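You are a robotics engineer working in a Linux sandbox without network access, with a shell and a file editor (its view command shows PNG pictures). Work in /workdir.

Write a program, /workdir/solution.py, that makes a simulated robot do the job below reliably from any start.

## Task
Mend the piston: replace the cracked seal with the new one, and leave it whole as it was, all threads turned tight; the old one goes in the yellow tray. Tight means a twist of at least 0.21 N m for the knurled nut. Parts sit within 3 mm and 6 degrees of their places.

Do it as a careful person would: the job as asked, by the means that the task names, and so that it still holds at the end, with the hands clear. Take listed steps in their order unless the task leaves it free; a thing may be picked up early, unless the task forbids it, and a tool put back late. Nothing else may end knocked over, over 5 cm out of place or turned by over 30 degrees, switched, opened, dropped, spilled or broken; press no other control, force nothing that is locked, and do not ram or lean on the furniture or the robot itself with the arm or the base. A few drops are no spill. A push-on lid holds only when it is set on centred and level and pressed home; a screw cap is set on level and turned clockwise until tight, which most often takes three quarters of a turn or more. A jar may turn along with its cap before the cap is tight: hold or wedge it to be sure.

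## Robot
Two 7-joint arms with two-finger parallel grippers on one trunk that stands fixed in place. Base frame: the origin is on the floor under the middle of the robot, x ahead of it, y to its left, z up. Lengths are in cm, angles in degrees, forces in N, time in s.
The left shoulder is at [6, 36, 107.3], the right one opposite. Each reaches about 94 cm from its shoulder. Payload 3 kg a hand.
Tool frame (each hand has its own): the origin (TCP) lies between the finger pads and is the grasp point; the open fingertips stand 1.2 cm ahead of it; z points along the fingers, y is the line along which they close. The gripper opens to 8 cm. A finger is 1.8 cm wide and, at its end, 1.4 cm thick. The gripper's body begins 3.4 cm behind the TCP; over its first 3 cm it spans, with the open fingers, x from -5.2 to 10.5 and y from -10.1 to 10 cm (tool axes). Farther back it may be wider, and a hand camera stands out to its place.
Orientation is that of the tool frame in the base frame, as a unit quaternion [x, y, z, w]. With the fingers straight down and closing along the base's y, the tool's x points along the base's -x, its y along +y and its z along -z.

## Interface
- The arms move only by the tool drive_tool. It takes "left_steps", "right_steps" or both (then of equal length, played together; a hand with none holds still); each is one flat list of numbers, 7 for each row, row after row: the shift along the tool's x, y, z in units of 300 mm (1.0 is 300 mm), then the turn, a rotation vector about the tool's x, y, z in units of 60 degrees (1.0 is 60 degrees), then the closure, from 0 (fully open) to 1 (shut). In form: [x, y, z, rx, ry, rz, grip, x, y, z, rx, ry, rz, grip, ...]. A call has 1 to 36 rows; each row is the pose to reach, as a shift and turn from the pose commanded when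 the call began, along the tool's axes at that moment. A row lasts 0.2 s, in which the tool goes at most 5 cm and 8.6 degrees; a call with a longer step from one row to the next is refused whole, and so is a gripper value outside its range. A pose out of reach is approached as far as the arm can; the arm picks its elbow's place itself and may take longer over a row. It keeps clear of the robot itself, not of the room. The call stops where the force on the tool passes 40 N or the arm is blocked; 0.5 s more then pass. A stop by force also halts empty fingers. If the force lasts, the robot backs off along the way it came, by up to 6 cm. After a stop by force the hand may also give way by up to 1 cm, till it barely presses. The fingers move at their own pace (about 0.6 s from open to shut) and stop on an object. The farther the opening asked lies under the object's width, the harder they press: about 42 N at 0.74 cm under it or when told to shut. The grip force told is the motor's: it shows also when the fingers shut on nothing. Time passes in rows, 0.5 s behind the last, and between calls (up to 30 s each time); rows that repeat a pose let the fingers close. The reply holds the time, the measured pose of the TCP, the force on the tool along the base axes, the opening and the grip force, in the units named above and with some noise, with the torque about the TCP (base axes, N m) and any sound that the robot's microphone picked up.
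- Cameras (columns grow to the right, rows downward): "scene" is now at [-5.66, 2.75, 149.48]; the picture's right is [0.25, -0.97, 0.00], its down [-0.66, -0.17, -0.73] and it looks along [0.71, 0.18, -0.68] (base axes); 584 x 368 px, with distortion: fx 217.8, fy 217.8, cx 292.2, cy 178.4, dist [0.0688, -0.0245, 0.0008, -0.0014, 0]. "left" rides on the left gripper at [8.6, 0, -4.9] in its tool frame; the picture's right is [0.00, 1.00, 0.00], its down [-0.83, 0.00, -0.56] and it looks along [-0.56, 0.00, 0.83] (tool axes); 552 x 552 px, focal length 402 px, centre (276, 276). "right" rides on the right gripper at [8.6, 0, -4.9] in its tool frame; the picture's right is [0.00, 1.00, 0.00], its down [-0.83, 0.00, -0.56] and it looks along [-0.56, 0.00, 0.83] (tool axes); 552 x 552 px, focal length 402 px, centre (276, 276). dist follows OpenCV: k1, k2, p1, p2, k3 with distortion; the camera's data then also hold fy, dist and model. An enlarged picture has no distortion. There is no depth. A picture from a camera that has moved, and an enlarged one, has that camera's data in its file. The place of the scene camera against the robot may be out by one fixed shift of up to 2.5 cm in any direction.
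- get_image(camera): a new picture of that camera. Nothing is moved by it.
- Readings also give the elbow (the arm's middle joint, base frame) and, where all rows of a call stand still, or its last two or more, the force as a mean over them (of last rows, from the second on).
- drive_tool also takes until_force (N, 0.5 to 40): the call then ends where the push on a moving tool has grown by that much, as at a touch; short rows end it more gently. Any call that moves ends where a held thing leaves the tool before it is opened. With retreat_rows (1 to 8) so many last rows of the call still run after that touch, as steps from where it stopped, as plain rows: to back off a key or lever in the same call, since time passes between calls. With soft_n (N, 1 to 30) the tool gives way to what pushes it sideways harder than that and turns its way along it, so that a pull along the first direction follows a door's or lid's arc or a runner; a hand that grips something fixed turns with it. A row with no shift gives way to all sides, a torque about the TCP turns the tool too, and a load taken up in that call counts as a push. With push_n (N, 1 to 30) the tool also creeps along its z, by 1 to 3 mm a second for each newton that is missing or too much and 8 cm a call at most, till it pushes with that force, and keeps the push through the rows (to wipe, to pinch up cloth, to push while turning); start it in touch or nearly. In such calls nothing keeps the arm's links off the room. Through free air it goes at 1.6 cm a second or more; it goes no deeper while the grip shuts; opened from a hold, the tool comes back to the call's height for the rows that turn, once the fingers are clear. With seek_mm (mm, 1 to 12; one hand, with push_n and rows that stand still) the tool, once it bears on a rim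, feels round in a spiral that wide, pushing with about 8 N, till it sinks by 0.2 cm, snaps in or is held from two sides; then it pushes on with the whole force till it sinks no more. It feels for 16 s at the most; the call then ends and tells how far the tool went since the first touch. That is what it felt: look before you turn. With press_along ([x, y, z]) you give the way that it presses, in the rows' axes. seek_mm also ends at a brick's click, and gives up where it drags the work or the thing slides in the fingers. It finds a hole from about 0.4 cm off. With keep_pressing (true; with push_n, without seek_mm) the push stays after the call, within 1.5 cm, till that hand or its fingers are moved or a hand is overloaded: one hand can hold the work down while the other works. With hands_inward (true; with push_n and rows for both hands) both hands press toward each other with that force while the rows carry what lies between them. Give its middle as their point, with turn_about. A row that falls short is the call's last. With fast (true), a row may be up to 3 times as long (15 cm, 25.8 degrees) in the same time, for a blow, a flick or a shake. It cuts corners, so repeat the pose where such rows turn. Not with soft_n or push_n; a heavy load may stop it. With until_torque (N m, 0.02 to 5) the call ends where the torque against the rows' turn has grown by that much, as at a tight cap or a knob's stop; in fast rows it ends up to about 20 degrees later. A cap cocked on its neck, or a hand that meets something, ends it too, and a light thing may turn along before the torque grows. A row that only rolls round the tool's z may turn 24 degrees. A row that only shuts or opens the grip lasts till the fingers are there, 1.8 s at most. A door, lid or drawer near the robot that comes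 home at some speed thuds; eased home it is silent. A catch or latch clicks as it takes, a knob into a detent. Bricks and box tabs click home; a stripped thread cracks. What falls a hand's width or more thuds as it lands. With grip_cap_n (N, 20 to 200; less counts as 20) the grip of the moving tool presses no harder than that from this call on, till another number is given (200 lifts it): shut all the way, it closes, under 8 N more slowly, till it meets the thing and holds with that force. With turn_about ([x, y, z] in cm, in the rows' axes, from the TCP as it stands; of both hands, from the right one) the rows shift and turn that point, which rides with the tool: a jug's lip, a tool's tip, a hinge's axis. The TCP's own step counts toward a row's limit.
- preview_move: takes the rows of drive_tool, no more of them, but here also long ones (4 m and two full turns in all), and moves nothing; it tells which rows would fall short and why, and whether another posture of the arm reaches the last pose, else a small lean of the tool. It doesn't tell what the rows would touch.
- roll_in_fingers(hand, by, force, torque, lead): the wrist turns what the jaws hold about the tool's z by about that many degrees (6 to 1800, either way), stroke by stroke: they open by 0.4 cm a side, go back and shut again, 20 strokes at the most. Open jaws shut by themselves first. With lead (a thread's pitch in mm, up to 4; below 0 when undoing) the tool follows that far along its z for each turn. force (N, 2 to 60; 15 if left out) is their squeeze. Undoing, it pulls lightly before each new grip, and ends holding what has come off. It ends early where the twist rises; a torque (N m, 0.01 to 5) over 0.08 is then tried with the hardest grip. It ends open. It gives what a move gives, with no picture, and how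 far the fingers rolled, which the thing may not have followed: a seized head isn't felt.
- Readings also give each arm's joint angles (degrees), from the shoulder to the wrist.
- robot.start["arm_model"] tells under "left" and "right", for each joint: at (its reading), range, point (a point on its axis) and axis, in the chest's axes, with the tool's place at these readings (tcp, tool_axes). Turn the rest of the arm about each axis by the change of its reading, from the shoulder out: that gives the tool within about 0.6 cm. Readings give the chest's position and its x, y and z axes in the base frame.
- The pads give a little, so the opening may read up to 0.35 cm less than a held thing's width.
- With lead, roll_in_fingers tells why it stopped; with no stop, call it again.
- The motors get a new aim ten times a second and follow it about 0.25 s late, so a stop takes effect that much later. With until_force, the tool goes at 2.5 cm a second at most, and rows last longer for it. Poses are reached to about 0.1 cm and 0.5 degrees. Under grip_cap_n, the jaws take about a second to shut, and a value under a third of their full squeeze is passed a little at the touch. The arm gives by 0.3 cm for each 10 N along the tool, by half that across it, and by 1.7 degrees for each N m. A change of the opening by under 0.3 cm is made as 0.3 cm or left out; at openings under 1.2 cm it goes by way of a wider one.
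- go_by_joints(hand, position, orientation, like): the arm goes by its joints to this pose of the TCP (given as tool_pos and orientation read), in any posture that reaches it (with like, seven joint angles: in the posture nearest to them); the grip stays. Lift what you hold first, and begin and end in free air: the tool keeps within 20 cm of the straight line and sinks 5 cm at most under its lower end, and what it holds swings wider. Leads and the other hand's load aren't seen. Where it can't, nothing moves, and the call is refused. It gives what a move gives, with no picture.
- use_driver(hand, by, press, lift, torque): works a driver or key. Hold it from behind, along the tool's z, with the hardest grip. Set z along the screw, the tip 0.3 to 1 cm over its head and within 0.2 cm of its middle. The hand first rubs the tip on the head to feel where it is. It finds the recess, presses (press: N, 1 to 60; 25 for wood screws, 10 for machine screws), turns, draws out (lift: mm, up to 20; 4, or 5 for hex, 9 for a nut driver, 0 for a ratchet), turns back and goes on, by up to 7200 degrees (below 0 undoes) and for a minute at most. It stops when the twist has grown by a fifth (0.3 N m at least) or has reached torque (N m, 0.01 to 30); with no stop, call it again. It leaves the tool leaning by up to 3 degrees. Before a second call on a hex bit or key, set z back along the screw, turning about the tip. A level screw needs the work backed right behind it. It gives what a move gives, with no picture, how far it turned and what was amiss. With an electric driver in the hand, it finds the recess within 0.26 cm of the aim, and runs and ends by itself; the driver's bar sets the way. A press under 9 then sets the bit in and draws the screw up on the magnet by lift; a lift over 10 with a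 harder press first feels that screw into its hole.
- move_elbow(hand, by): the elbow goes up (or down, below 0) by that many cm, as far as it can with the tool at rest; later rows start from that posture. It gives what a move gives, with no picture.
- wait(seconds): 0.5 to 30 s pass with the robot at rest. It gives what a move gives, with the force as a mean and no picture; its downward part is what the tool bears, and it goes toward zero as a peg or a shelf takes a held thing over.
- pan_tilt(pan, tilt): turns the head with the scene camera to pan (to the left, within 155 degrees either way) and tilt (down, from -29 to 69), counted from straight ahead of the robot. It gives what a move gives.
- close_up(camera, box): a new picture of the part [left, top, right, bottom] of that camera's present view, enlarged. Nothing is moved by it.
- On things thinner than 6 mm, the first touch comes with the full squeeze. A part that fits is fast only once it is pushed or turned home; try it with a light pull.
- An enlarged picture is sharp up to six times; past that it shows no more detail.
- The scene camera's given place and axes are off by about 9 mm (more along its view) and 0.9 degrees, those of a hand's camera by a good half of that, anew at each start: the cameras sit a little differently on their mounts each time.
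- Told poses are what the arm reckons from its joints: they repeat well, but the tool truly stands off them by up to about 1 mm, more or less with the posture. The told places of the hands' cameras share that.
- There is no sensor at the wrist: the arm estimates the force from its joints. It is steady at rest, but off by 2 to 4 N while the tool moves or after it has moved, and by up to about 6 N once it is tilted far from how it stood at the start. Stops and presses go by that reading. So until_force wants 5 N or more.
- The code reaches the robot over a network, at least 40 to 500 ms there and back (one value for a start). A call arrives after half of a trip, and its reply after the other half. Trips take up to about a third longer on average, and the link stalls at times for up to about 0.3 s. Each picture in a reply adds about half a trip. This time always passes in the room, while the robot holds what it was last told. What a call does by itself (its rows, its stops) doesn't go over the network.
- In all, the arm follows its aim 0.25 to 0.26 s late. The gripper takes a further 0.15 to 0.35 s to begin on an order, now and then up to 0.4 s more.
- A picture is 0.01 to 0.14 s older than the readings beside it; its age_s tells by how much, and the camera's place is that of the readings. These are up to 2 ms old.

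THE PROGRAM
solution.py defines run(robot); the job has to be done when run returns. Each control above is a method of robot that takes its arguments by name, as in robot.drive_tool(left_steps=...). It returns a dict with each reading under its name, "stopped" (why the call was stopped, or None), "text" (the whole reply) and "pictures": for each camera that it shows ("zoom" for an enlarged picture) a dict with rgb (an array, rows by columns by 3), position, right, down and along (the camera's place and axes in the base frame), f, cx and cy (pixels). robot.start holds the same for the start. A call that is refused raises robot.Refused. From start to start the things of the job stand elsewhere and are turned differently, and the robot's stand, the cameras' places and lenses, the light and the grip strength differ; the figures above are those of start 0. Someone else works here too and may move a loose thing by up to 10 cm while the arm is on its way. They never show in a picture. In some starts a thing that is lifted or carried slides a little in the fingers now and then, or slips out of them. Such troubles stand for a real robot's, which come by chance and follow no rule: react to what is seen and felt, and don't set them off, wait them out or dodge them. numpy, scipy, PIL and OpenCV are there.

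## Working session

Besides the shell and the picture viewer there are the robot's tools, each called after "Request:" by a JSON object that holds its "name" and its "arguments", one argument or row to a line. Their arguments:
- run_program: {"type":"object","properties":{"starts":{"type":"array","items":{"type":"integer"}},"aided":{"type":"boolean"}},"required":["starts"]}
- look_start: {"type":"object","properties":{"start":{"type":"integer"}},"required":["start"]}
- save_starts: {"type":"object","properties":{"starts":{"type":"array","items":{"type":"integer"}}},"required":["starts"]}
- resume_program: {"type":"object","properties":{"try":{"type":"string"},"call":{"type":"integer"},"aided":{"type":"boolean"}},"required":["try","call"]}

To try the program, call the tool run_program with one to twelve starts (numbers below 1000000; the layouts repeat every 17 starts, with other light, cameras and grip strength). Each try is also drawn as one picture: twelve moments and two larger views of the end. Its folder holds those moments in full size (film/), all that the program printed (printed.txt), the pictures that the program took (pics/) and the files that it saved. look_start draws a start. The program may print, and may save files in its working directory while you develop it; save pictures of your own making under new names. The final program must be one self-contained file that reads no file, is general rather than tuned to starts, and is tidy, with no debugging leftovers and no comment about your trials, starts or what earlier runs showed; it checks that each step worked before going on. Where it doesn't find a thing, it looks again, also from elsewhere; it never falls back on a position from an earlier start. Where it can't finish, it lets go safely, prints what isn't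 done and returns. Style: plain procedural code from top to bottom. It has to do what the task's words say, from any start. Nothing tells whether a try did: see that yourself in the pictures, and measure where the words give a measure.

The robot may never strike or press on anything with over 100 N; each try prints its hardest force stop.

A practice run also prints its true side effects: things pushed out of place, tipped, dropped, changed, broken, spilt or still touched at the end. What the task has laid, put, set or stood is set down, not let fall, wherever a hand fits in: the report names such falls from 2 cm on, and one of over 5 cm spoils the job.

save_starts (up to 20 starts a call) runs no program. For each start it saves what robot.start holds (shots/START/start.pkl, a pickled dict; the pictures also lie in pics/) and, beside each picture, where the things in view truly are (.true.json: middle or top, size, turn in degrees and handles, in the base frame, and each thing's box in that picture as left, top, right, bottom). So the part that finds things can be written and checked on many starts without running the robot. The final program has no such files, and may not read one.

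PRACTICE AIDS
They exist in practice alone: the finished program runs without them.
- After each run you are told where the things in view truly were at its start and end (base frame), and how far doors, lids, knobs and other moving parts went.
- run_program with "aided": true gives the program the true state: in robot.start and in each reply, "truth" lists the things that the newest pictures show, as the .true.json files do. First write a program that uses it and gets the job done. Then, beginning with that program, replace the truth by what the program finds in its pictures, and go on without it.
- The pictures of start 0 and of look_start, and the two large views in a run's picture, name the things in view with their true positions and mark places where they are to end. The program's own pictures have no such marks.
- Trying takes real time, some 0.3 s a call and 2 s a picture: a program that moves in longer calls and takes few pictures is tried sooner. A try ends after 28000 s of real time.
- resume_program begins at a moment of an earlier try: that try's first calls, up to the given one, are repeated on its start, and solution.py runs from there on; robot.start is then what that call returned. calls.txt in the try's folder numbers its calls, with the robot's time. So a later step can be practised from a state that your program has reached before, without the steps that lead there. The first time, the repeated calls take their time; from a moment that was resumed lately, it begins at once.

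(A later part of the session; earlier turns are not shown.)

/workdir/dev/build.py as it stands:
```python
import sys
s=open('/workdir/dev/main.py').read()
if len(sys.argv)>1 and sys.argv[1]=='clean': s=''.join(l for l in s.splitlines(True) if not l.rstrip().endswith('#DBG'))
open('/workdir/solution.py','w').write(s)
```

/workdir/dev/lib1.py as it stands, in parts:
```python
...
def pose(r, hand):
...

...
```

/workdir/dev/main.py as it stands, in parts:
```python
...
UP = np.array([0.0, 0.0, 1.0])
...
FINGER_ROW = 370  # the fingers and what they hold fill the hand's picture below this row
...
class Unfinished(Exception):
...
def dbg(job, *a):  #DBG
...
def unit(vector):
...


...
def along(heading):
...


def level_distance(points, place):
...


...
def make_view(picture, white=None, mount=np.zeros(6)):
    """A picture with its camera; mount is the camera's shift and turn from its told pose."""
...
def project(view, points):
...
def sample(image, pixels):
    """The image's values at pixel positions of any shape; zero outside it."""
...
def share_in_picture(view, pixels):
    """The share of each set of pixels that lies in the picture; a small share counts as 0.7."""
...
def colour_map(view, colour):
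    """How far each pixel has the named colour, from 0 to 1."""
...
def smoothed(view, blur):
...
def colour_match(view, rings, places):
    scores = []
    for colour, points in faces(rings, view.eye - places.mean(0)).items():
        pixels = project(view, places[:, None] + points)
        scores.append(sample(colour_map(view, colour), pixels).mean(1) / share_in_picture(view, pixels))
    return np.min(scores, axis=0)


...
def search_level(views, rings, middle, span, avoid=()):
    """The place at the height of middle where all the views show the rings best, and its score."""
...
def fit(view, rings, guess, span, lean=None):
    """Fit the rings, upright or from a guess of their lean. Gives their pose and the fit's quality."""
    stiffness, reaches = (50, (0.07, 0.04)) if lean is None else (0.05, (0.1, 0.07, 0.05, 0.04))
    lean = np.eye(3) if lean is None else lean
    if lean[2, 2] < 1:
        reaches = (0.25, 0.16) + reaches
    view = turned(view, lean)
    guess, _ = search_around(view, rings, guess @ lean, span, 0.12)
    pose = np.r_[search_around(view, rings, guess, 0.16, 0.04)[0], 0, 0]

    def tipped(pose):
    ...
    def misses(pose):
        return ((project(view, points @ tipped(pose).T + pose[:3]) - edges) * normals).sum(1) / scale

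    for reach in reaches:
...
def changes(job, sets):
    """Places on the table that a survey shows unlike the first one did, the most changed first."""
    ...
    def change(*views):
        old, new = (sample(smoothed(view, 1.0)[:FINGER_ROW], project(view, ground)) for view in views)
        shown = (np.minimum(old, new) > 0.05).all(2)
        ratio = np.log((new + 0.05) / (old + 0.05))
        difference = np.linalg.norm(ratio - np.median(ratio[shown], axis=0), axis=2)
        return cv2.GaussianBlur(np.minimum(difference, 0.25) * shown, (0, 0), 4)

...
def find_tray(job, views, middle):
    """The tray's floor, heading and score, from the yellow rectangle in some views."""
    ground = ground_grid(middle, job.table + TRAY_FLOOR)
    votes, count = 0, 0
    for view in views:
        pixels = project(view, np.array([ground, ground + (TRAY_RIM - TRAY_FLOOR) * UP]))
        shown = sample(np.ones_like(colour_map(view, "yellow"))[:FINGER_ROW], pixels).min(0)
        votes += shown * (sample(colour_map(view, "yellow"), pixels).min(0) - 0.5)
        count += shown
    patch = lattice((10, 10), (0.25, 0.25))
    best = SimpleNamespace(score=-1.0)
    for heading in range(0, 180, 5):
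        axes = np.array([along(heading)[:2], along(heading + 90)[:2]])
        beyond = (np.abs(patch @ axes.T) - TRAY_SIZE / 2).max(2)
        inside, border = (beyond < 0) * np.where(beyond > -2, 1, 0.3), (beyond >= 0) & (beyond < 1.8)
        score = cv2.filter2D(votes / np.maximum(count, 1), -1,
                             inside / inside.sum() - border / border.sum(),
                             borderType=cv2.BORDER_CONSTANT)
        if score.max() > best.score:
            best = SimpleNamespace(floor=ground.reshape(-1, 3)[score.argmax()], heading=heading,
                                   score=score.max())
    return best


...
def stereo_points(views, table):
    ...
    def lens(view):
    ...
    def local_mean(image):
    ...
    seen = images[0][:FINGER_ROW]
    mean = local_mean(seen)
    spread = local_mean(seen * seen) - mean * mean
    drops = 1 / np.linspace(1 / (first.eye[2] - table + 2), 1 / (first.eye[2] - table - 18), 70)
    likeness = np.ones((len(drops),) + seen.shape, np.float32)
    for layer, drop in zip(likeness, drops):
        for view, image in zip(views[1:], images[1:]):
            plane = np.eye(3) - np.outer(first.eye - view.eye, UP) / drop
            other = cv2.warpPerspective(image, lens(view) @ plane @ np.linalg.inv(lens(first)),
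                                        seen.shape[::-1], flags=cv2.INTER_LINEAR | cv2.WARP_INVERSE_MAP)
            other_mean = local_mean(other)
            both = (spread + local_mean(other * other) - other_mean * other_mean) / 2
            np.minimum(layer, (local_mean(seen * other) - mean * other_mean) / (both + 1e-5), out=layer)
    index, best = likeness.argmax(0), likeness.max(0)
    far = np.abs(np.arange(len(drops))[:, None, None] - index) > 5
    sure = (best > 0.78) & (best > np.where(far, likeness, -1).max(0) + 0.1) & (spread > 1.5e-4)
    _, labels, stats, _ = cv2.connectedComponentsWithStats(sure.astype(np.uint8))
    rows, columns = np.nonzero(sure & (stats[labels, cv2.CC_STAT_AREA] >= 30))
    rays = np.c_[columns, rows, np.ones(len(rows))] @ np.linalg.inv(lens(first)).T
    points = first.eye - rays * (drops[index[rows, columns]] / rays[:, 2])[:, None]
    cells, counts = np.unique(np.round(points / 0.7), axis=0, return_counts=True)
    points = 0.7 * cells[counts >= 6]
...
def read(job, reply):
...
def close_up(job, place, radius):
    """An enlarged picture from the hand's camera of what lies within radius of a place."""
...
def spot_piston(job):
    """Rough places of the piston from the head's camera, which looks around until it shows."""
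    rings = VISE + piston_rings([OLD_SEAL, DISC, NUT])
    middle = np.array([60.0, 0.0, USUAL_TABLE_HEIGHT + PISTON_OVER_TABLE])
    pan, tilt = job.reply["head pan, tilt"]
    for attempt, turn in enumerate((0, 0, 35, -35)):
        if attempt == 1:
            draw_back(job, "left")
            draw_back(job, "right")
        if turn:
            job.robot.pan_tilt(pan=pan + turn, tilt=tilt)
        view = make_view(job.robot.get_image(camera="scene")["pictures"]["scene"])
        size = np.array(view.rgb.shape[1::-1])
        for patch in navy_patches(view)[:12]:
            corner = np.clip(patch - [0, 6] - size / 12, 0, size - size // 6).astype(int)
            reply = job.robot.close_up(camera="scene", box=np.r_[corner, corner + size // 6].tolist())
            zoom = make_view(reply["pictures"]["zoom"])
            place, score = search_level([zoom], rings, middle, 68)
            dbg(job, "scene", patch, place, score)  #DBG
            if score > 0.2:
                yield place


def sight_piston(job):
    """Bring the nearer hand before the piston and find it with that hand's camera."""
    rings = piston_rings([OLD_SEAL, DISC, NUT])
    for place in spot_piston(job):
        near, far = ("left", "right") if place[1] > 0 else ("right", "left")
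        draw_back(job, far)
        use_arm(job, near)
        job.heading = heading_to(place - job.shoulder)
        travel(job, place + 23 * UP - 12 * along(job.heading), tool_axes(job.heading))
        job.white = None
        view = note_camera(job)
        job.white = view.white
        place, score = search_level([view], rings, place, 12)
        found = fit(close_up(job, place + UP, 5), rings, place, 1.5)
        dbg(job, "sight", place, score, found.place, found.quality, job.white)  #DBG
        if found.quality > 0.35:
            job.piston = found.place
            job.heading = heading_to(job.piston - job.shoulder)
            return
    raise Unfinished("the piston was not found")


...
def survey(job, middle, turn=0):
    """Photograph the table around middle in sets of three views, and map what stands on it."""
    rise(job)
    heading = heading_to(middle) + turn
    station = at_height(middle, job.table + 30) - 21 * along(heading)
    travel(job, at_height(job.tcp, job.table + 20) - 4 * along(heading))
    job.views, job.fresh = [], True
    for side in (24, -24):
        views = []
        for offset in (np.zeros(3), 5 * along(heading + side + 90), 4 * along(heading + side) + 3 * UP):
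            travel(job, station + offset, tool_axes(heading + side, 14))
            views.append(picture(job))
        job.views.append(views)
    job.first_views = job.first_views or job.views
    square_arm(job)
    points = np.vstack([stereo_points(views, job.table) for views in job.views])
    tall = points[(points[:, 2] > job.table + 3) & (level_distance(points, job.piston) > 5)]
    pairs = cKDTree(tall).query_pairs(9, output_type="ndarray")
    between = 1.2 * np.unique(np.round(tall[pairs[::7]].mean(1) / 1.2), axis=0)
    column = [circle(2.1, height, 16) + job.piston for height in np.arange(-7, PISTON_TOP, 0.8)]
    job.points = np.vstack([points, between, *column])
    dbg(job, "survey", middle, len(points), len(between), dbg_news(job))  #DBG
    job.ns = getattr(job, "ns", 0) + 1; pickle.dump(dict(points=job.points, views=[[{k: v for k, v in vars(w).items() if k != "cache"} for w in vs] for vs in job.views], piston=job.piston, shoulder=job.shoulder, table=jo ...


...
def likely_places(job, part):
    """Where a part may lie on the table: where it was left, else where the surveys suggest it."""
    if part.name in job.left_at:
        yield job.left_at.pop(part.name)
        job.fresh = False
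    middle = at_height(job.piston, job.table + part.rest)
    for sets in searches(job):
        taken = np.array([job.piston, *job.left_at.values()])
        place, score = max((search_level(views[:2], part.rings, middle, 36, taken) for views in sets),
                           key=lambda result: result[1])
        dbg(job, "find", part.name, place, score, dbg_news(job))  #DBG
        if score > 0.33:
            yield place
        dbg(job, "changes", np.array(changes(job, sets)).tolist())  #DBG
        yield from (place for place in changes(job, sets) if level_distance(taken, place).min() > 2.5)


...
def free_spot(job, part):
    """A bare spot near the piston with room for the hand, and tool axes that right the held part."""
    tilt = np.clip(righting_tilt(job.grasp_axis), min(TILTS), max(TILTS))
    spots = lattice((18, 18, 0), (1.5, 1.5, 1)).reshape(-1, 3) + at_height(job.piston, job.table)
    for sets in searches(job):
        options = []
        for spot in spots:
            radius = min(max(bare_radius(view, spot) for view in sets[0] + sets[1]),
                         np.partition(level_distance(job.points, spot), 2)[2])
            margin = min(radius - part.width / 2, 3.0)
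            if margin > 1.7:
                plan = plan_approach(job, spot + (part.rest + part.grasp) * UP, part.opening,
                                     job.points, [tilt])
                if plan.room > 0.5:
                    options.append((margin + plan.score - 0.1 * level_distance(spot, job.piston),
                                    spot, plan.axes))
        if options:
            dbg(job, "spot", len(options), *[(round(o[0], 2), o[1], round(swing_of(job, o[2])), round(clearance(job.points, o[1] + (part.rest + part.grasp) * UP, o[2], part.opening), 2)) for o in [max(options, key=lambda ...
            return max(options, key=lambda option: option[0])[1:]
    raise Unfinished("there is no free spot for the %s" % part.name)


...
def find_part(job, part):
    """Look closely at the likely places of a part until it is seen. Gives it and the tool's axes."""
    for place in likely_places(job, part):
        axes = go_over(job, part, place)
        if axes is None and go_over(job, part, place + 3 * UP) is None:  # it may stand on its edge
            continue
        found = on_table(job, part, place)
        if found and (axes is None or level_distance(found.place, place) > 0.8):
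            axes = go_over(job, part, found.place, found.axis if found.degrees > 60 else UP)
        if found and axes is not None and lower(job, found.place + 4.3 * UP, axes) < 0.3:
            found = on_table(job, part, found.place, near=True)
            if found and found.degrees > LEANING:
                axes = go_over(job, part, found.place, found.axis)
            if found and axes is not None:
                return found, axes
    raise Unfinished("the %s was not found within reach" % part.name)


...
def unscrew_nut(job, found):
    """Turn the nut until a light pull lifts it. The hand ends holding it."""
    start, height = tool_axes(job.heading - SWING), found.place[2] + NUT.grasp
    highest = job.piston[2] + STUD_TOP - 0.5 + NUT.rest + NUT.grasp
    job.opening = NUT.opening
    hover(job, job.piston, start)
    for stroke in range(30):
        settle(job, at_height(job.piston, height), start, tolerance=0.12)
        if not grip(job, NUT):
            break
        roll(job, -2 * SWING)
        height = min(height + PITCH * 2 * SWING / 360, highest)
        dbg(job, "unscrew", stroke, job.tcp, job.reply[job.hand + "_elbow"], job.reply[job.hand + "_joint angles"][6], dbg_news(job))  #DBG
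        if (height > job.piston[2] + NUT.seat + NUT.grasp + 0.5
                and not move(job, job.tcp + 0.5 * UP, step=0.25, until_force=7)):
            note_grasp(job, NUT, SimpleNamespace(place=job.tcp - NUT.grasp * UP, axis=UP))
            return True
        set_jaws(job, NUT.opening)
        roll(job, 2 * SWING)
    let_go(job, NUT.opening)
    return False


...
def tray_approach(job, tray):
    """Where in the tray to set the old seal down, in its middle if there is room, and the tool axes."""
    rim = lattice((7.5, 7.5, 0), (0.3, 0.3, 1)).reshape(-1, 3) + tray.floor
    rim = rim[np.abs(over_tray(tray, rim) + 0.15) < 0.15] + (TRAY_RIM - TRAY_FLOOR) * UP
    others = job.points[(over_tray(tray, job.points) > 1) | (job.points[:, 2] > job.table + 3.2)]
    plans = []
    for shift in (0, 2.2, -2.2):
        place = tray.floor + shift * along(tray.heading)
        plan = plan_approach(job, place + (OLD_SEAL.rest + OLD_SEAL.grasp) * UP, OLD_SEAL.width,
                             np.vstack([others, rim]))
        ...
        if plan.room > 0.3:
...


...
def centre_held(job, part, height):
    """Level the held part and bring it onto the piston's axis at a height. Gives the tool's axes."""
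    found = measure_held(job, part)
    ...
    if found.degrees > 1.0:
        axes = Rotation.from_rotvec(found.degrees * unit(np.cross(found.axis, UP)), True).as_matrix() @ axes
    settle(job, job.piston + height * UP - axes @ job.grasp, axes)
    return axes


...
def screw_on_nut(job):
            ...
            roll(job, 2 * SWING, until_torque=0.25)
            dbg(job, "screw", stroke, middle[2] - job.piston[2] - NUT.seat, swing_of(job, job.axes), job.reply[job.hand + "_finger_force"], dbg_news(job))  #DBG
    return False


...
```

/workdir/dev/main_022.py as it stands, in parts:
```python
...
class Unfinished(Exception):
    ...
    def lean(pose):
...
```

```bash
cd /workdir && python - <<'EOF'
s=open('dev/main.py').read()
def rep(a,b):
    global s
    assert s.count(a)==1,(s.count(a),a)
    s=s.replace(a,b)
rep('''        scores.append(sample(colour_map(view, colour), pixels).mean(1) / share_in_picture(view, pixels))
''','''        shown = share_in_picture(view, pixels)
        scores.append(sample(colour_map(view, colour), pixels).mean(1) / shown)
''')
rep('"""Fit the rings, upright or from a guess of their lean. Gives their pose and the fit\'s quality."""','"""Fit the rings, upright or from a guess of their lean. Gives their pose and its quality."""')
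rep('''        return ((project(view, points @ tipped(pose).T + pose[:3]) - edges) * normals).sum(1) / scale
''','''        pixels = project(view, points @ tipped(pose).T + pose[:3])
        return ((pixels - edges) * normals).sum(1) / scale
''')
rep('''        old, new = (sample(smoothed(view, 1.0)[:FINGER_ROW], project(view, ground)) for view in views)
''','''        old, new = (sample(smoothed(view, 1.0)[:FINGER_ROW], project(view, ground))
                    for view in views)
''')
rep('''        inside, border = (beyond < 0) * np.where(beyond > -2, 1, 0.3), (beyond >= 0) & (beyond < 1.8)
''','''        inside = (beyond < 0) * np.where(beyond > -2, 1, 0.3)
        border = (beyond >= 0) & (beyond < 1.8)
''')
rep('''            other = cv2.warpPerspective(image, lens(view) @ plane @ np.linalg.inv(lens(first)),
                                        seen.shape[::-1], flags=cv2.INTER_LINEAR | cv2.WARP_INVERSE_MAP)
''','''            other = cv2.warpPerspective(
                image, lens(view) @ plane @ np.linalg.inv(lens(first)), seen.shape[::-1],
                flags=cv2.INTER_LINEAR | cv2.WARP_INVERSE_MAP)
''')
rep('''            np.minimum(layer, (local_mean(seen * other) - mean * other_mean) / (both + 1e-5), out=layer)
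''','''            shared = local_mean(seen * other) - mean * other_mean
            np.minimum(layer, shared / (both + 1e-5), out=layer)
''')
rep('''            reply = job.robot.close_up(camera="scene", box=np.r_[corner, corner + size // 6].tolist())
            zoom = make_view(reply["pictures"]["zoom"])
''','''            box = np.r_[corner, corner + size // 6].tolist()
            zoom = make_view(job.robot.close_up(camera="scene", box=box)["pictures"]["zoom"])
''')
rep('''        for offset in (np.zeros(3), 5 * along(heading + side + 90), 4 * along(heading + side) + 3 * UP):
''','''        ahead, left = along(heading + side), along(heading + side + 90)
        for offset in (np.zeros(3), 5 * left, 4 * ahead + 3 * UP):
''')
rep('''        place, score = max((search_level(views[:2], part.rings, middle, 36, taken) for views in sets),
                           key=lambda result: result[1])
''','''        results = [search_level(views[:2], part.rings, middle, 36, taken) for views in sets]
        place, score = max(results, key=lambda result: result[1])
''')
rep('''        yield from (place for place in changes(job, sets) if level_distance(taken, place).min() > 2.5)
''','''        for place in changes(job, sets):
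            if level_distance(taken, place).min() > 2.5:
                yield place
''')
rep('"""A bare spot near the piston with room for the hand, and tool axes that right the held part."""','"""A bare spot near the piston with room for the hand, and axes that right the held part."""')
rep('"""Look closely at the likely places of a part until it is seen. Gives it and the tool\'s axes."""','"""Look closely at the likely places of a part until it is seen. Gives it and the tool axes."""')
rep('"""Where in the tray to set the old seal down, in its middle if there is room, and the tool axes."""','"""Where to set the old seal down, in the tray\'s middle if there is room, and the tool axes."""')
rep('"""Level the held part and bring it onto the piston\'s axis at a height. Gives the tool\'s axes."""','"""Level the held part and bring it onto the piston\'s axis at a height. Gives the tool axes."""')
rep('''        axes = Rotation.from_rotvec(found.degrees * unit(np.cross(found.axis, UP)), True).as_matrix() @ axes
''','''        righting = found.degrees * unit(np.cross(found.axis, UP))
        axes = Rotation.from_rotvec(righting, degrees=True).as_matrix() @ axes
''')
rep('''        place, score = search_level([view], rings, place, 12)
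''','''        place, _ = search_level([view], rings, place, 12)
''')
rep('dbg(job, "sight", place, score, found.place','dbg(job, "sight", place, found.place')
s=s.replace("    for stroke in range(30):","    for _ in range(30):").replace('dbg(job, "unscrew", stroke,','dbg(job, "unscrew", _,').replace('dbg(job, "screw", stroke,','dbg(job, "screw", _,')
open('dev/main.py','w').write(s)
EOF
python dev/build.py clean && awk 'length>100 {print FILENAME": "FNR": "$0}' solution.py; python dev/build.py && cp dev/main.py dev/main_034.py
```

```text
(no output)
```

Request:
{"name": "run_program", "arguments": {
  "starts": [139,140,141,142,143,144,145,146,147,148,149,150],
  "aided": true
}}

```text
start 139: the program ran to its end; ended at 557 s after 353 calls; force stops 0; side effects: none; picture: runs/034_start139/film.png
truly, at the start (base frame, cm): new seal middle [63.5, -15.9, 74.5], turned 161.0 degrees; brass crown disc middle [70.0, -21.5, 83.1], turned -90.0 degrees; knurled nut middle [70.0, -21.5, 84.4], turned -90.0 degrees; cracked seal middle [70.0, -21.5, 82.1], turned -90.0 degrees; tray top [61.7, -30.4, 74.4], turned -118.0 degrees; walnut tamper grip middle [64.0, 4.0, 75.8], turned -90.0 degrees; brass pommel middle [57.8, 2.0, 74.9], turned -90.0 degrees; yellow tray middle [61.7, -30.4, 75.1], turned -118.0 degrees; blue levelling collar middle [71.8, 3.0, 74.5], turned -90.0 degrees
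truly, at the end (base frame, cm): new seal middle [70.0, -21.5, 82.1], turned 161.0 degrees; brass crown disc middle [70.1, -21.5, 83.1], turned -179.0 degrees; knurled nut middle [70.0, -21.5, 84.4], turned -111.0 degrees; cracked seal middle [61.8, -30.6, 74.9], turned -91.0 degrees; tray top [61.8, -30.5, 74.4], turned -119.0 degrees; yellow tray middle [61.8, -30.5, 75.1], turned -119.0 degrees; brass pommel middle [57.8, 2.0, 74.9], turned -90.0 degrees; walnut tamper grip middle [64.0, 4.0, 75.8], turned -90.0 degrees; blue levelling collar middle [71.8, 3.0, 74.5], turned -90.0 degrees; leaflet middle [95.9, -24.7, 87.3], turned -110.0 degrees; tamping disc middle [80.5, 3.3, 77.7], turned -90.0 degrees
Done: the piston has its new seal and is tight; the old seal is in the tray.

start 140: the program ran to its end; ended at 575 s after 353 calls; force stops 0; side effects: none; picture: runs/034_start140/film.png
truly, at the start (base frame, cm): new seal middle [81.5, 16.9, 74.5], turned -119.0 degrees; brass crown disc middle [71.8, 27.2, 83.1], turned -45.0 degrees; knurled nut middle [71.8, 27.2, 84.4], turned -45.0 degrees; cracked seal middle [71.8, 27.2, 82.1], turned -45.0 degrees; tray top [66.3, 36.9, 74.4], turned 101.0 degrees; walnut tamper grip middle [49.5, 41.0, 75.8], turned -45.0 degrees; brass pommel middle [46.5, 35.2, 74.9], turned -45.0 degrees; blue levelling collar middle [55.7, 45.8, 74.5], turned -45.0 degrees; tamping disc middle [61.7, 52.2, 77.7], turned -45.0 degrees; red towel middle [34.0, 66.9, 76.2], its own corners [[30.5, 62.5, 74.3], [42.3, 60.3, 75.3], [42.1, 65.5, 74.3], [24.3, 73.6, 74.3]], 22% lying open; yellow tray middle [66.3, 36.9, 75.1], turned 101.0 degrees
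truly, at the end (base frame, cm): new seal middle [71.8, 27.2, 82.1], turned -121.0 degrees; brass crown disc middle [71.8, 27.2, 83.1], turned -39.0 degrees; knurled nut middle [71.8, 27.2, 84.4], turned -63.0 degrees; cracked seal middle [66.3, 36.7, 74.9], turned -45.0 degrees; tray top [66.3, 36.9, 74.4], turned 101.0 degrees; door middle [44.0, -51.1, 99.9], turned to 0.0 degrees (shut 0.0, open 100.0); yellow tray middle [66.3, 36.9, 75.1], turned 101.0 degrees; walnut tamper grip middle [49.5, 41.0, 75.8], turned -45.0 degrees; brass pommel middle [46.5, 35.2, 74.9], turned -45.0 degrees; blue levelling collar middle [55.7, 45.8, 74.5], turned -45.0 degrees; tamping disc middle [61.7, 52.2, 77.7], turned -45.0 degrees; leaflet middle [90.8, 45.4, 87.3], turned -45.0 degrees
truly, parts that move: door turns from 0 (shut) to 100 (open) degrees: 0 at the start, 0 to 0 on the way, 0 at the end
Done: the piston has its new seal and is tight; the old seal is in the tray.

start 141: the program ran to its end; ended at 859 s after 467 calls; force stops 0; side effects: none; picture: runs/034_start141/film.png
truly, at the start (base frame, cm): new seal middle [62.7, -14.7, 74.5], turned 67.0 degrees; brass crown disc middle [70.0, -21.5, 83.1], turned -90.0 degrees; knurled nut middle [70.0, -21.5, 84.4], turned -90.0 degrees; cracked seal middle [70.0, -21.5, 82.1], turned -90.0 degrees; tray top [70.8, -32.2, 74.4], turned -87.0 degrees; yellow tray middle [70.8, -32.2, 75.1], turned -87.0 degrees
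truly, at the end (base frame, cm): new seal middle [70.0, -21.5, 82.1], turned 64.0 degrees; brass crown disc middle [70.0, -21.5, 83.1], turned -142.0 degrees; knurled nut middle [70.0, -21.5, 84.4], turned 172.0 degrees; cracked seal middle [70.9, -32.5, 74.9], turned -9.0 degrees; tray top [70.7, -32.2, 74.4], turned -87.0 degrees; yellow tray middle [70.7, -32.2, 75.1], turned -87.0 degrees; leaflet middle [90.8, -22.6, 87.3], turned -86.0 degrees; brass pommel middle [57.8, 2.0, 74.9], turned -90.0 degrees; walnut tamper grip middle [64.0, 4.0, 75.8], turned -90.0 degrees; blue levelling collar middle [71.8, 3.0, 74.5], turned -90.0 degrees; tamping disc middle [80.5, 3.3, 77.7], turned -90.0 degrees
Done: the piston has its new seal and is tight; the old seal is in the tray.

start 142: the program ran to its end; ended at 616 s after 360 calls; force stops 0; side effects: none; picture: runs/034_start142/film.png
truly, at the start (base frame, cm): new seal middle [67.4, 13.9, 74.5], turned -179.0 degrees; brass crown disc middle [75.3, 23.7, 83.1], turned -45.0 degrees; knurled nut middle [75.3, 23.7, 84.4], turned -45.0 degrees; cracked seal middle [75.3, 23.7, 82.1], turned -45.0 degrees; tray top [83.2, 8.7, 74.4], turned -42.0 degrees; walnut tamper grip middle [53.0, 37.5, 75.8], turned -45.0 degrees; brass pommel middle [50.1, 31.7, 74.9], turned -45.0 degrees; blue levelling collar middle [59.3, 42.3, 74.5], turned -45.0 degrees; tamping disc middle [65.2, 48.6, 77.7], turned -45.0 degrees; red towel middle [37.5, 63.4, 76.2], its own corners [[34.0, 59.0, 74.3], [45.9, 56.8, 75.3], [45.7, 62.0, 74.3], [27.9, 70.1, 74.3]], 22% lying open
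truly, at the end (base frame, cm): new seal middle [75.4, 23.7, 82.1], turned -179.0 degrees; brass crown disc middle [75.4, 23.7, 83.1], turned -50.0 degrees; knurled nut middle [75.3, 23.7, 84.4], turned -110.0 degrees; cracked seal middle [83.6, 8.4, 74.9], turned -56.0 degrees; tray top [83.4, 8.8, 74.4], turned -42.0 degrees; walnut tamper grip middle [53.0, 37.5, 75.8], turned -45.0 degrees; brass pommel middle [50.1, 31.7, 74.9], turned -45.0 degrees; door middle [47.5, -54.6, 99.9], turned to 0.0 degrees (shut 0.0, open 100.0); blue levelling collar middle [59.3, 42.3, 74.5], turned -45.0 degrees; tamping disc middle [65.2, 48.6, 77.7], turned -45.0 degrees; leaflet middle [92.4, 33.4, 87.3], turned -31.0 degrees; yellow tray middle [83.4, 8.8, 75.1], turned -42.0 degrees
truly, parts that move: door turns from 0 (shut) to 100 (open) degrees: 0 at the start, 0 to 0 on the way, 0 at the end
Done: the piston has its new seal and is tight; the old seal is in the tray.

start 143: the program ran to its end; ended at 568 s after 355 calls; force stops 0; side effects: none; picture: runs/034_start143/film.png
truly, at the start (base frame, cm): new seal middle [61.4, 27.1, 74.5], turned -4.0 degrees; brass crown disc middle [71.8, 27.2, 83.1], turned -45.0 degrees; knurled nut middle [71.8, 27.2, 84.4], turned -45.0 degrees; cracked seal middle [71.8, 27.2, 82.1], turned -45.0 degrees; tray top [81.5, 20.4, 74.4], turned -54.0 degrees; walnut tamper grip middle [49.5, 41.0, 75.8], turned -45.0 degrees; brass pommel middle [46.5, 35.2, 74.9], turned -45.0 degrees; blue levelling collar middle [55.7, 45.8, 74.5], turned -45.0 degrees; tamping disc middle [61.7, 52.2, 77.7], turned -45.0 degrees; red towel middle [34.0, 66.9, 76.2], its own corners [[30.5, 62.5, 74.3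], [42.3, 60.3, 75.3], [42.1, 65.5, 74.3], [24.3, 73.6, 74.3]], 22% lying open
truly, at the end (base frame, cm): new seal middle [71.8, 27.3, 82.1], turned -2.0 degrees; brass crown disc middle [71.8, 27.3, 83.1], turned -45.0 degrees; knurled nut middle [71.8, 27.2, 84.4], turned -63.0 degrees; cracked seal middle [81.5, 20.2, 74.9], turned -45.0 degrees; tray top [81.4, 20.4, 74.4], turned -54.0 degrees; door middle [44.0, -51.1, 99.9], turned to 0.0 degrees (shut 0.0, open 100.0); walnut tamper grip middle [49.5, 41.0, 75.8], turned -45.0 degrees; brass pommel middle [46.5, 35.2, 74.9], turned -45.0 degrees; blue levelling collar middle [55.7, 45.8, 74.5], turned -45.0 degrees; tamping disc middle [61.7, 52.2, 77.7], turned -45.0 degrees; yellow tray middle [81.4, 20.4, 75.1], turned -54.0 degrees; leaflet middle [91.5, 47.0, 87.3], turned -36.0 degrees
truly, parts that move: door turns from 0 (shut) to 100 (open) degrees: 0 at the start, 0 to 0 on the way, 0 at the end
Done: the piston has its new seal and is tight; the old seal is in the tray.

start 144: the program ran to its end; ended at 571 s after 366 calls; force stops 0; side effects: none; picture: runs/034_start144/film.png
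truly, at the start (base frame, cm): new seal middle [69.2, -11.6, 74.5], turned 179.0 degrees; brass crown disc middle [70.0, -21.5, 83.1], turned -90.0 degrees; knurled nut middle [70.0, -21.5, 84.4], turned -90.0 degrees; cracked seal middle [70.0, -21.5, 82.1], turned -90.0 degrees; tray top [76.7, -36.9, 74.4], turned -113.0 degrees; brass pommel middle [57.8, 2.0, 74.9], turned -90.0 degrees; walnut tamper grip middle [64.0, 4.0, 75.8], turned -90.0 degrees; blue levelling collar middle [71.8, 3.0, 74.5], turned -90.0 degrees; tamping disc middle [80.5, 3.3, 77.7], turned -90.0 degrees; yellow tray middle [76.7, -36.9, 75.1], turned -113.0 degrees
truly, at the end (base frame, cm): new seal middle [70.0, -21.5, 82.1], turned 180.0 degrees; brass crown disc middle [70.0, -21.5, 83.1], turned -111.0 degrees; knurled nut middle [70.0, -21.5, 84.4], turned -86.0 degrees; cracked seal middle [76.8, -37.0, 74.9], turned -90.0 degrees; tray top [76.9, -36.9, 74.4], turned -113.0 degrees; yellow tray middle [76.9, -36.9, 75.1], turned -113.0 degrees; brass pommel middle [57.8, 2.0, 74.9], turned -90.0 degrees; walnut tamper grip middle [64.0, 4.0, 75.8], turned -90.0 degrees; blue levelling collar middle [71.8, 3.0, 74.5], turned -90.0 degrees; tamping disc middle [80.5, 3.3, 77.7], turned -90.0 degrees
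Done: the piston has its new seal and is tight; the old seal is in the tray.

start 145: the program ran to its end; ended at 547 s after 362 calls; force stops 0; side effects: none; picture: runs/034_start145/film.png
truly, at the start (base frame, cm): new seal middle [64.9, 20.9, 74.5], turned 20.0 degrees; brass crown disc middle [71.8, 27.2, 83.1], turned -45.0 degrees; knurled nut middle [71.8, 27.2, 84.4], turned -45.0 degrees; cracked seal middle [71.8, 27.2, 82.1], turned -45.0 degrees; tray top [77.5, 11.1, 74.4], turned -69.0 degrees; walnut tamper grip middle [49.5, 41.0, 75.8], turned -45.0 degrees; blue levelling collar middle [55.7, 45.8, 74.5], turned -45.0 degrees; tamping disc middle [61.7, 52.2, 77.7], turned -45.0 degrees; brass pommel middle [46.5, 35.2, 74.9], turned -45.0 degrees; red towel middle [34.0, 66.9, 76.2], its own corners [[30.5, 62.5, 74.3], [42.3, 60.3, 75.3], [42.1, 65.5, 74.3], [24.3, 73.6, 74.3]], 22% lying open
truly, at the end (base frame, cm): new seal middle [71.8, 27.3, 82.1], turned 88.0 degrees; brass crown disc middle [71.8, 27.2, 83.1], turned -88.0 degrees; knurled nut middle [71.8, 27.2, 84.4], turned -126.0 degrees; cracked seal middle [77.6, 10.9, 74.9], turned -55.0 degrees; tray top [77.7, 11.2, 74.4], turned -69.0 degrees; door middle [44.0, -51.1, 99.9], turned to 0.0 degrees (shut 0.0, open 100.0); walnut tamper grip middle [49.5, 41.0, 75.8], turned -45.0 degrees; brass pommel middle [46.5, 35.2, 74.9], turned -45.0 degrees; blue levelling collar middle [55.7, 45.8, 74.5], turned -45.0 degrees; tamping disc middle [61.7, 52.2, 77.7], turned -45.0 degrees; leaflet middle [90.7, 36.9, 87.3], turned -53.0 degrees; yellow tray middle [77.7, 11.2, 75.1], turned -69.0 degrees
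truly, parts that move: door turns from 0 (shut) to 100 (open) degrees: 0 at the start, 0 to 0 on the way, 0 at the end
Done: the piston has its new seal and is tight; the old seal is in the tray.

start 146: the program ran to its end; ended at 513 s after 356 calls; force stops 0; side effects: none; picture: runs/034_start146/film.png
truly, at the start (base frame, cm): new seal middle [59.0, -19.4, 74.5], turned 169.0 degrees; brass crown disc middle [70.0, -21.5, 83.1], turned -90.0 degrees; knurled nut middle [70.0, -21.5, 84.4], turned -90.0 degrees; cracked seal middle [70.0, -21.5, 82.1], turned -90.0 degrees; tray top [72.5, -32.3, 74.4], turned -87.0 degrees; brass pommel middle [57.8, 2.0, 74.9], turned -90.0 degrees; walnut tamper grip middle [64.0, 4.0, 75.8], turned -90.0 degrees; blue levelling collar middle [71.8, 3.0, 74.5], turned -90.0 degrees; yellow tray middle [72.5, -32.3, 75.1], turned -87.0 degrees; tamping disc middle [80.5, 3.3, 77.7], turned -90.0 degrees
truly, at the end (base frame, cm): new seal middle [70.0, -21.5, 82.1], turned 170.0 degrees; brass crown disc middle [70.0, -21.5, 83.1], turned -115.0 degrees; knurled nut middle [70.0, -21.5, 84.4], turned -163.0 degrees; cracked seal middle [72.4, -32.3, 74.9], turned -90.0 degrees; tray top [72.4, -32.2, 74.4], turned -87.0 degrees; yellow tray middle [72.4, -32.2, 75.1], turned -87.0 degrees; brass pommel middle [57.8, 2.0, 74.9], turned -90.0 degrees; walnut tamper grip middle [64.0, 4.0, 75.8], turned -90.0 degrees; blue levelling collar middle [71.8, 3.0, 74.5], turned -90.0 degrees; leaflet middle [98.2, -18.8, 87.3], turned -89.0 degrees; tamping disc middle [80.5, 3.3, 77.7], turned -90.0 degrees
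Done: the piston has its new seal and is tight; the old seal is in the tray.

start 147: the program ran to its end; ended at 515 s after 331 calls; force stops 0; side effects: none; picture: runs/034_start147/film.png
truly, at the start (base frame, cm): new seal middle [68.7, -5.0, 74.5], turned -156.0 degrees; brass crown disc middle [70.0, -21.5, 83.1], turned -90.0 degrees; knurled nut middle [70.0, -21.5, 84.4], turned -90.0 degrees; cracked seal middle [70.0, -21.5, 82.1], turned -90.0 degrees; tray top [60.7, -33.4, 74.4], turned -84.0 degrees; walnut tamper grip middle [64.0, 4.0, 75.8], turned -90.0 degrees; brass pommel middle [57.8, 2.0, 74.9], turned -90.0 degrees; blue levelling collar middle [71.8, 3.0, 74.5], turned -90.0 degrees; yellow tray middle [60.7, -33.4, 75.1], turned -84.0 degrees; tamping disc middle [80.5, 3.3, 77.7], turned -90.0 degrees; red towel middle [71.3, 33.3, 76.2], its own corners [[65.7, 32.7, 74.3], [72.6, 22.7, 75.3], [76.1, 26.5, 74.3], [69.2, 44.8, 74.3]], 22% lying open
truly, at the end (base frame, cm): new seal middle [70.0, -21.5, 82.1], turned -157.0 degrees; brass crown disc middle [70.0, -21.5, 83.1], turned -147.0 degrees; knurled nut middle [70.0, -21.5, 84.4], turned -107.0 degrees; cracked seal middle [60.7, -33.6, 74.9], turned -90.0 degrees; tray top [60.7, -33.4, 74.4], turned -84.0 degrees; yellow tray middle [60.7, -33.4, 75.1], turned -84.0 degrees; leaflet middle [90.4, -25.9, 87.3], turned -108.0 degrees; brass pommel middle [57.8, 2.0, 74.9], turned -90.0 degrees; walnut tamper grip middle [64.0, 4.0, 75.8], turned -90.0 degrees; blue levelling collar middle [71.8, 3.0, 74.5], turned -90.0 degrees; tamping disc middle [80.5, 3.3, 77.7], turned -90.0 degrees
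Done: the piston has its new seal and is tight; the old seal is in the tray.

start 148: the program ran to its end; ended at 601 s after 331 calls; force stops 0; side effects: none; picture: runs/034_start148/film.png
truly, at the start (base frame, cm): new seal middle [64.0, 20.6, 74.5], turned -50.0 degrees; brass crown disc middle [68.2, 30.8, 83.1], turned -45.0 degrees; knurled nut middle [68.2, 30.8, 84.4], turned -45.0 degrees; cracked seal middle [68.2, 30.8, 82.1], turned -45.0 degrees; tray top [81.0, 16.0, 74.4], turned -45.0 degrees; walnut tamper grip middle [46.0, 44.5, 75.8], turned -45.0 degrees; brass pommel middle [43.0, 38.7, 74.9], turned -45.0 degrees; blue levelling collar middle [52.2, 49.4, 74.5], turned -45.0 degrees; tamping disc middle [58.1, 55.7, 77.7], turned -45.0 degrees; red towel middle [30.5, 70.4, 76.2], its own corners [[26.9, 66.0, 74.3], [38.8, 63.9, 75.3], [38.6, 69.0, 74.3], [20.8, 77.1, 74.3]], 22% lying open; door middle [40.4, -47.5, 99.9], turned to 0.0 degrees (shut 0.0, open 100.0)
truly, at the end (base frame, cm): new seal middle [68.2, 30.8, 82.1], turned -50.0 degrees; brass crown disc middle [68.3, 30.7, 83.1], turned -110.0 degrees; knurled nut middle [68.2, 30.8, 84.4], turned -126.0 degrees; cracked seal middle [81.1, 15.9, 74.9], turned -65.0 degrees; tray top [81.0, 16.0, 74.4], turned -45.0 degrees; door middle [40.4, -47.5, 99.9], turned to 0.0 degrees (shut 0.0, open 100.0); walnut tamper grip middle [46.0, 44.5, 75.8], turned -45.0 degrees; brass pommel middle [43.0, 38.7, 74.9], turned -45.0 degrees; blue levelling collar middle [52.2, 49.4, 74.5], turned -45.0 degrees; tamping disc middle [58.1, 55.7, 77.7], turned -45.0 degrees; yellow tray middle [81.0, 16.0, 75.1], turned -45.0 degrees; leaflet middle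 [85.9, 52.2, 87.3], turned -41.0 degrees
truly, parts that move: door turns from 0 (shut) to 100 (open) degrees: 0 at the start, 0 to 0 on the way, 0 at the end
Done: the piston has its new seal and is tight; the old seal is in the tray.

start 149: the program ran to its end; ended at 548 s after 386 calls; force stops 0; side effects: none; picture: runs/034_start149/film.png
truly, at the start (base frame, cm): new seal middle [77.1, 33.1, 74.5], turned 149.0 degrees; brass crown disc middle [75.3, 23.7, 83.1], turned -45.0 degrees; knurled nut middle [75.3, 23.7, 84.4], turned -45.0 degrees; cracked seal middle [75.3, 23.7, 82.1], turned -45.0 degrees; tray top [78.1, 9.1, 74.4], turned -44.0 degrees; walnut tamper grip middle [53.0, 37.5, 75.8], turned -45.0 degrees; brass pommel middle [50.1, 31.7, 74.9], turned -45.0 degrees; blue levelling collar middle [59.3, 42.3, 74.5], turned -45.0 degrees; red towel middle [37.5, 63.4, 76.2], its own corners [[34.0, 59.0, 74.3], [45.9, 56.8, 75.3], [45.7, 61.9, 74.3], [27.9, 70.1, 74.3]], 22% lying open; tamping disc middle [65.2, 48.6, 77.7], turned -45.0 degrees; yellow tray middle [78.1, 9.1, 75.1], turned -44.0 degrees
truly, at the end (base frame, cm): new seal middle [75.3, 23.7, 82.1], turned 150.0 degrees; brass crown disc middle [75.3, 23.7, 83.1], turned -86.0 degrees; knurled nut middle [75.3, 23.7, 84.4], turned -70.0 degrees; cracked seal middle [78.3, 9.0, 74.9], turned -45.0 degrees; tray top [78.1, 9.0, 74.4], turned -44.0 degrees; walnut tamper grip middle [53.0, 37.5, 75.8], turned -45.0 degrees; brass pommel middle [50.1, 31.7, 74.9], turned -45.0 degrees; door middle [47.5, -54.6, 99.9], turned to 0.0 degrees (shut 0.0, open 100.0); blue levelling collar middle [59.3, 42.3, 74.5], turned -45.0 degrees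; yellow tray middle [78.1, 9.0, 75.1], turned -44.0 degrees; tamping disc middle [65.2, 48.6, 77.7], turned -45.0 degrees; leaflet middle [93.7, 37.1, 87.3], turned -45.0 degrees
truly, parts that move: door turns from 0 (shut) to 100 (open) degrees: 0 at the start, 0 to 0 on the way, 0 at the end
Done: the piston has its new seal and is tight; the old seal is in the tray.

start 150: the program ran to its end; ended at 632 s after 443 calls; force stops 0; side effects: none; picture: runs/034_start150/film.png
truly, at the start (base frame, cm): new seal middle [66.2, 22.6, 74.5], turned 161.0 degrees; brass crown disc middle [75.3, 23.7, 83.1], turned -45.0 degrees; knurled nut middle [75.3, 23.7, 84.4], turned -45.0 degrees; cracked seal middle [75.3, 23.7, 82.1], turned -45.0 degrees; tray top [84.1, 14.2, 74.4], turned 31.0 degrees; walnut tamper grip middle [53.0, 37.5, 75.8], turned -45.0 degrees; blue levelling collar middle [59.3, 42.3, 74.5], turned -45.0 degrees; tamping disc middle [65.2, 48.6, 77.7], turned -45.0 degrees; brass pommel middle [50.1, 31.7, 74.9], turned -45.0 degrees; red towel middle [37.5, 63.4, 76.2], its own corners [[34.0, 59.0, 74.3], [45.9, 56.8, 75.3], [45.7, 61.9, 74.3], [27.9, 70.1, 74.3]], 22% lying open
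truly, at the end (base frame, cm): new seal middle [75.4, 23.7, 82.1], turned 163.0 degrees; brass crown disc middle [75.3, 23.6, 83.1], turned -90.0 degrees; knurled nut middle [75.3, 23.7, 84.4], turned 79.0 degrees; cracked seal middle [85.6, 12.3, 74.9], turned -46.0 degrees; tray top [84.2, 14.2, 74.4], turned 31.0 degrees; walnut tamper grip middle [53.0, 37.5, 75.8], turned -45.0 degrees; brass pommel middle [50.1, 31.7, 74.9], turned -45.0 degrees; door middle [47.5, -54.6, 99.9], turned to 0.0 degrees (shut 0.0, open 100.0); blue levelling collar middle [59.3, 42.3, 74.5], turned -45.0 degrees; tamping disc middle [65.2, 48.6, 77.7], turned -45.0 degrees; yellow tray middle [84.2, 14.2, 75.1], turned 31.0 degrees; leaflet middle [96.7, 37.9, 87.3], turned -32.0 degrees
truly, parts that move: door turns from 0 (shut) to 100 (open) degrees: 0 at the start, 0 to 0 on the way, 0 at the end
Done: the piston has its new seal and is tight; the old seal is in the tray.
```

```bash
cd /workdir; cat dev/odd.sh; bash dev/odd.sh 034 170 | head -90
```

```text
#!/bin/bash
# odd.sh run : unusual events
for d in runs/$1_start*; do echo "-- $d"; awk '/ survey /{n++; if(n==1) next} /gripped/||/squared/||/ unscrew /||/ screw /||/  cal /{next} /NOT HELD|sought|survey|free False|passed its limit|blocked|Stopped|thud|crack[^e]|sound/ || (/left the tool/ && !/cra/) || (/  fit / && $(NF>0?0:0) ~ / q 0\.([0-2]|3[0-5])/) {print substr($0,1,'${2:-150}')} / tighten /{ if ($2=="tighten") {s=$0; sub(/\[.*\] /,"",s); sub(/\{.*/,"",s); print substr($0,1,170)}}' $d/out.txt; done
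-- runs/034_start139
 369.0 survey [ 70.06 -21.48  81.67] 1763 294 
 549.1 tighten 0.46 0.172 [ 0.12  0.15  0.04 -0.   -0.04 -0.1  -0.22 -0.3  -0.2   0.23  0.14  0.42  0.5   0.45  0.47] {'knu': ([70.0, -21.5, 84.4], -111.0, 0)}
-- runs/034_start140
 212.0   fit 12 nut [71.13 28.12 83.73] off [-0.63  0.9  -1.43] lean 2.565 q 0.2 
 216.1   fit 13 nut [72.09 28.27 83.69] off [ 0.33  1.05 -1.47] lean 2.685 q 0.244 
 240.0     @ [61.27 24.28 77.61] F [-1.0, 0.2, 0.8] Tz 0.11 w 3.21 0.0 ['stopped in row 22 (left hand): the held thing left the tool'] {'bra': ([61.5, 24.3, 74.5], -46.0,
 242.9 NOT HELD crown disc 3.21 0.1
 245.8 NOT HELD crown disc 3.21 0.0
 267.2 survey [71.76 27.22 81.66] 2249 396 
 567.4 tighten 0.46 0.02 [ 0.3   0.29  0.22  0.14  0.23  0.25  0.24  0.2   0.16  0.13 -0.09 -0.02  0.09  0.41  0.55  0.48  0.41] {'knu': ([71.8, 27.2, 84.4], -62.0, 0)}
-- runs/034_start141
 237.4   fit 12 nut [ 71.11 -22.43  86.37] off [ 1.05 -0.98  1.22] lean 0.079 q 0.263 
 241.9   fit 13 nut [ 71.14 -23.36  85.24] off [ 1.08 -1.91  0.09] lean 3.81 q 0.179 
 303.1 survey [ 70.06 -21.45  81.65] 2164 486 
 326.3 NOT HELD old seal 3.56 0.1
 348.8 survey [ 70.06 -21.45  81.65] 2216 465 
 464.8   fit 23 crown disc [ 71.08 -11.42  76.77] off [ 0.9  -0.47  1.97] lean 41.98 q 0.105 {'bra': ([76.4, -11.6, 74.5], -143.0, 0)}
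 489.4 survey [ 70.06 -21.45  81.65] 2268 485 
 545.9   fit 29 nut [ 77.47 -13.31  77.54] off [ 1.65 -1.61  2.5 ] lean 46.598 q 0.333 
 603.5 survey [ 70.06 -21.45  81.65] 2196 475 
 848.2 tighten 0.43 -0.104 [ 0.14  0.1   0.18  0.16 -0.01 -0.11 -0.05  0.17  0.34  0.39  0.26  0.38  0.44  0.37  0.47  0.31  0.42  0.35  0.18  0.56  0.18  0.27  0.17  0.2
-- runs/034_start142
 607.7 tighten 0.43 0.088 [ 0.5   0.39  0.32  0.34  0.3   0.27  0.28  0.2   0.28  0.13  0.05  0.02 -0.09 -0.14 -0.14  0.09  0.33  0.37  0.23  0.45  0.37  0.24  0.33  0.4 
-- runs/034_start143
 357.2   fit 24 nut [68.44 17.68 76.79] off [ 1.11 -0.65  1.82] lean 42.293 q 0.181 {'knu': ([61.6, 24.1, 74.8], -35.0, 0)}
 378.3 survey [71.76 27.17 81.7 ] 1840 304 
 560.0 tighten 0.43 -0.026 [ 0.46  0.37  0.11  0.06  0.13  0.02  0.31  0.16  0.05 -0.03 -0.02  0.24  0.42  0.49  0.59] {'knu': ([71.8, 27.2, 84.4], -63.0, 0)}
-- runs/034_start144
 334.4     @ [ 62.6  -28.88  82.05] F [1.6, 0.8, 1.1] Tz -0.03 w 3.17 0.0 ['stopped in row 4 (right hand): the held thing left the tool'] {'bra': ([62.5, -29.1, 74.5], -1
 338.8 NOT HELD crown disc 3.17 0.1
 356.5 survey [ 70.01 -21.48  81.62] 1546 182 
 564.1 tighten 0.43 -0.058 [0.36 0.37 0.51 0.39 0.46] {'knu': ([70.0, -21.5, 84.4], -86.0, 0)}
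-- runs/034_start145
 279.8     @ [64.9  20.94 75.83] F [-0.6, 1.0, 0.6] Tz 0.16 w 2.85 10.1 ['stopped in row 1 (left hand): the held thing left the tool'] {'new': ([64.9, 20.9, 74.9], 22.0, 
 284.6 NOT HELD new seal 3.52 0.0
 300.8 survey [71.69 27.22 81.63] 2274 482 {'new': ([69.1, 18.1, 74.5], 89.0, 180)}
 540.4 tighten 0.43 0.126 [ 0.27  0.07  0.09 -0.18 -0.18  0.04  0.01  0.24  0.29  0.41  0.32  0.51  0.45] {'knu': ([71.8, 27.2, 84.4], -126.0, 0)}
-- runs/034_start146
 331.9 survey [ 69.96 -21.56  81.7 ] 1757 225 
 506.9 tighten 0.44 -0.042 [0.26 0.18 0.29 0.34 0.29 0.41 0.26 0.27 0.29 0.17 0.17 0.2  0.06 0.17 0.11 0.02 0.12 0.32 0.48 0.53 0.41] {'knu': ([70.0, -21.5, 84.4], -162.0
-- runs/034_start147
 507.9 tighten 0.45 -0.018 [ 0.1   0.02 -0.   -0.06 -0.13 -0.21  0.29  0.33  0.37  0.41  0.68] {'knu': ([70.0, -21.5, 84.4], -107.0, 0)}
-- runs/034_start148
 592.1 tighten 0.49 0.022 [ 0.26  0.22  0.21  0.1   0.14  0.02 -0.02  0.2   0.42  0.53  0.44  0.58] {'knu': ([68.2, 30.8, 84.4], -126.0, 0)}
-- runs/034_start149
 263.7   fit 16 new seal [77.15 33.11 74.84] off [-0.    0.    0.02] lean 0.323 q 0.0 {'new': ([71.2, 35.8, 74.5], 150.0, 0)}
 281.9 survey [75.34 23.73 81.68] 1988 528 
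 541.2 tighten 0.38 0.032 [ 0.17  0.13  0.22  0.09 -0.03  0.09 -0.17 -0.19 -0.26 -0.16  0.05  0.09  0.05  0.16  0.29  0.34  0.38  0.46  0.36  0.22  0.35  0.19  0.15  0.17
-- runs/034_start150
 159.0     @ [72.59 18.49 88.25] F [1.6, -0.4, 1.7] Tz 0.05 w 1.83 0.1 ['heard: thud', 'stopped in row 5 (left hand): the held thing left the tool'] {'knu': ([71.1, 19.4,
 162.8 NOT HELD nut 1.83 0.0
 167.9   fit 11 nut [74.56 24.49 83.87] off [-0.68  0.8  -1.3 ] lean 1.185 q 0.233 
 171.2   fit 12 nut [74.66 24.72 84.23] off [-0.58  1.03 -0.94] lean 2.126 q 0.204 
 218.1 survey [75.24 23.69 81.67] 2070 384 
 364.5 survey [75.24 23.69 81.67] 2112 380 
 397.5     @ [71.12 19.39 82.67] F [0.5, 1.3, -1.3] Tz -0.17 w 1.96 0.1 ['stopped in row 4 (left hand): the held thing left the tool'] {'knu': ([71.0, 19.1, 74.8], -104.0
 401.4 NOT HELD nut 1.96 0.2
 416.1 survey [75.24 23.69 81.67] 2185 409 
 450.6     @ [70.95 19.18 82.25] F [1.3, -0.4, -0.5] Tz -0.04 w 1.96 0.1 ['stopped in row 4 (left hand): the held thing left the tool'] {'knu': ([70.9, 15.1, 74.8], 107.0
 454.7 NOT HELD nut 1.96 0.1
 469.6 survey [75.24 23.69 81.67] 2110 374 
 626.3 tighten 0.46 -0.018 [ 0.2   0.2   0.2   0.11  0.1   0.02 -0.06 -0.04 -0.06  0.1   0.36  0.39  0.5   0.35  0.6 ] {'knu': ([75.3, 23.7, 84.4], 79.0, 0)}
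```

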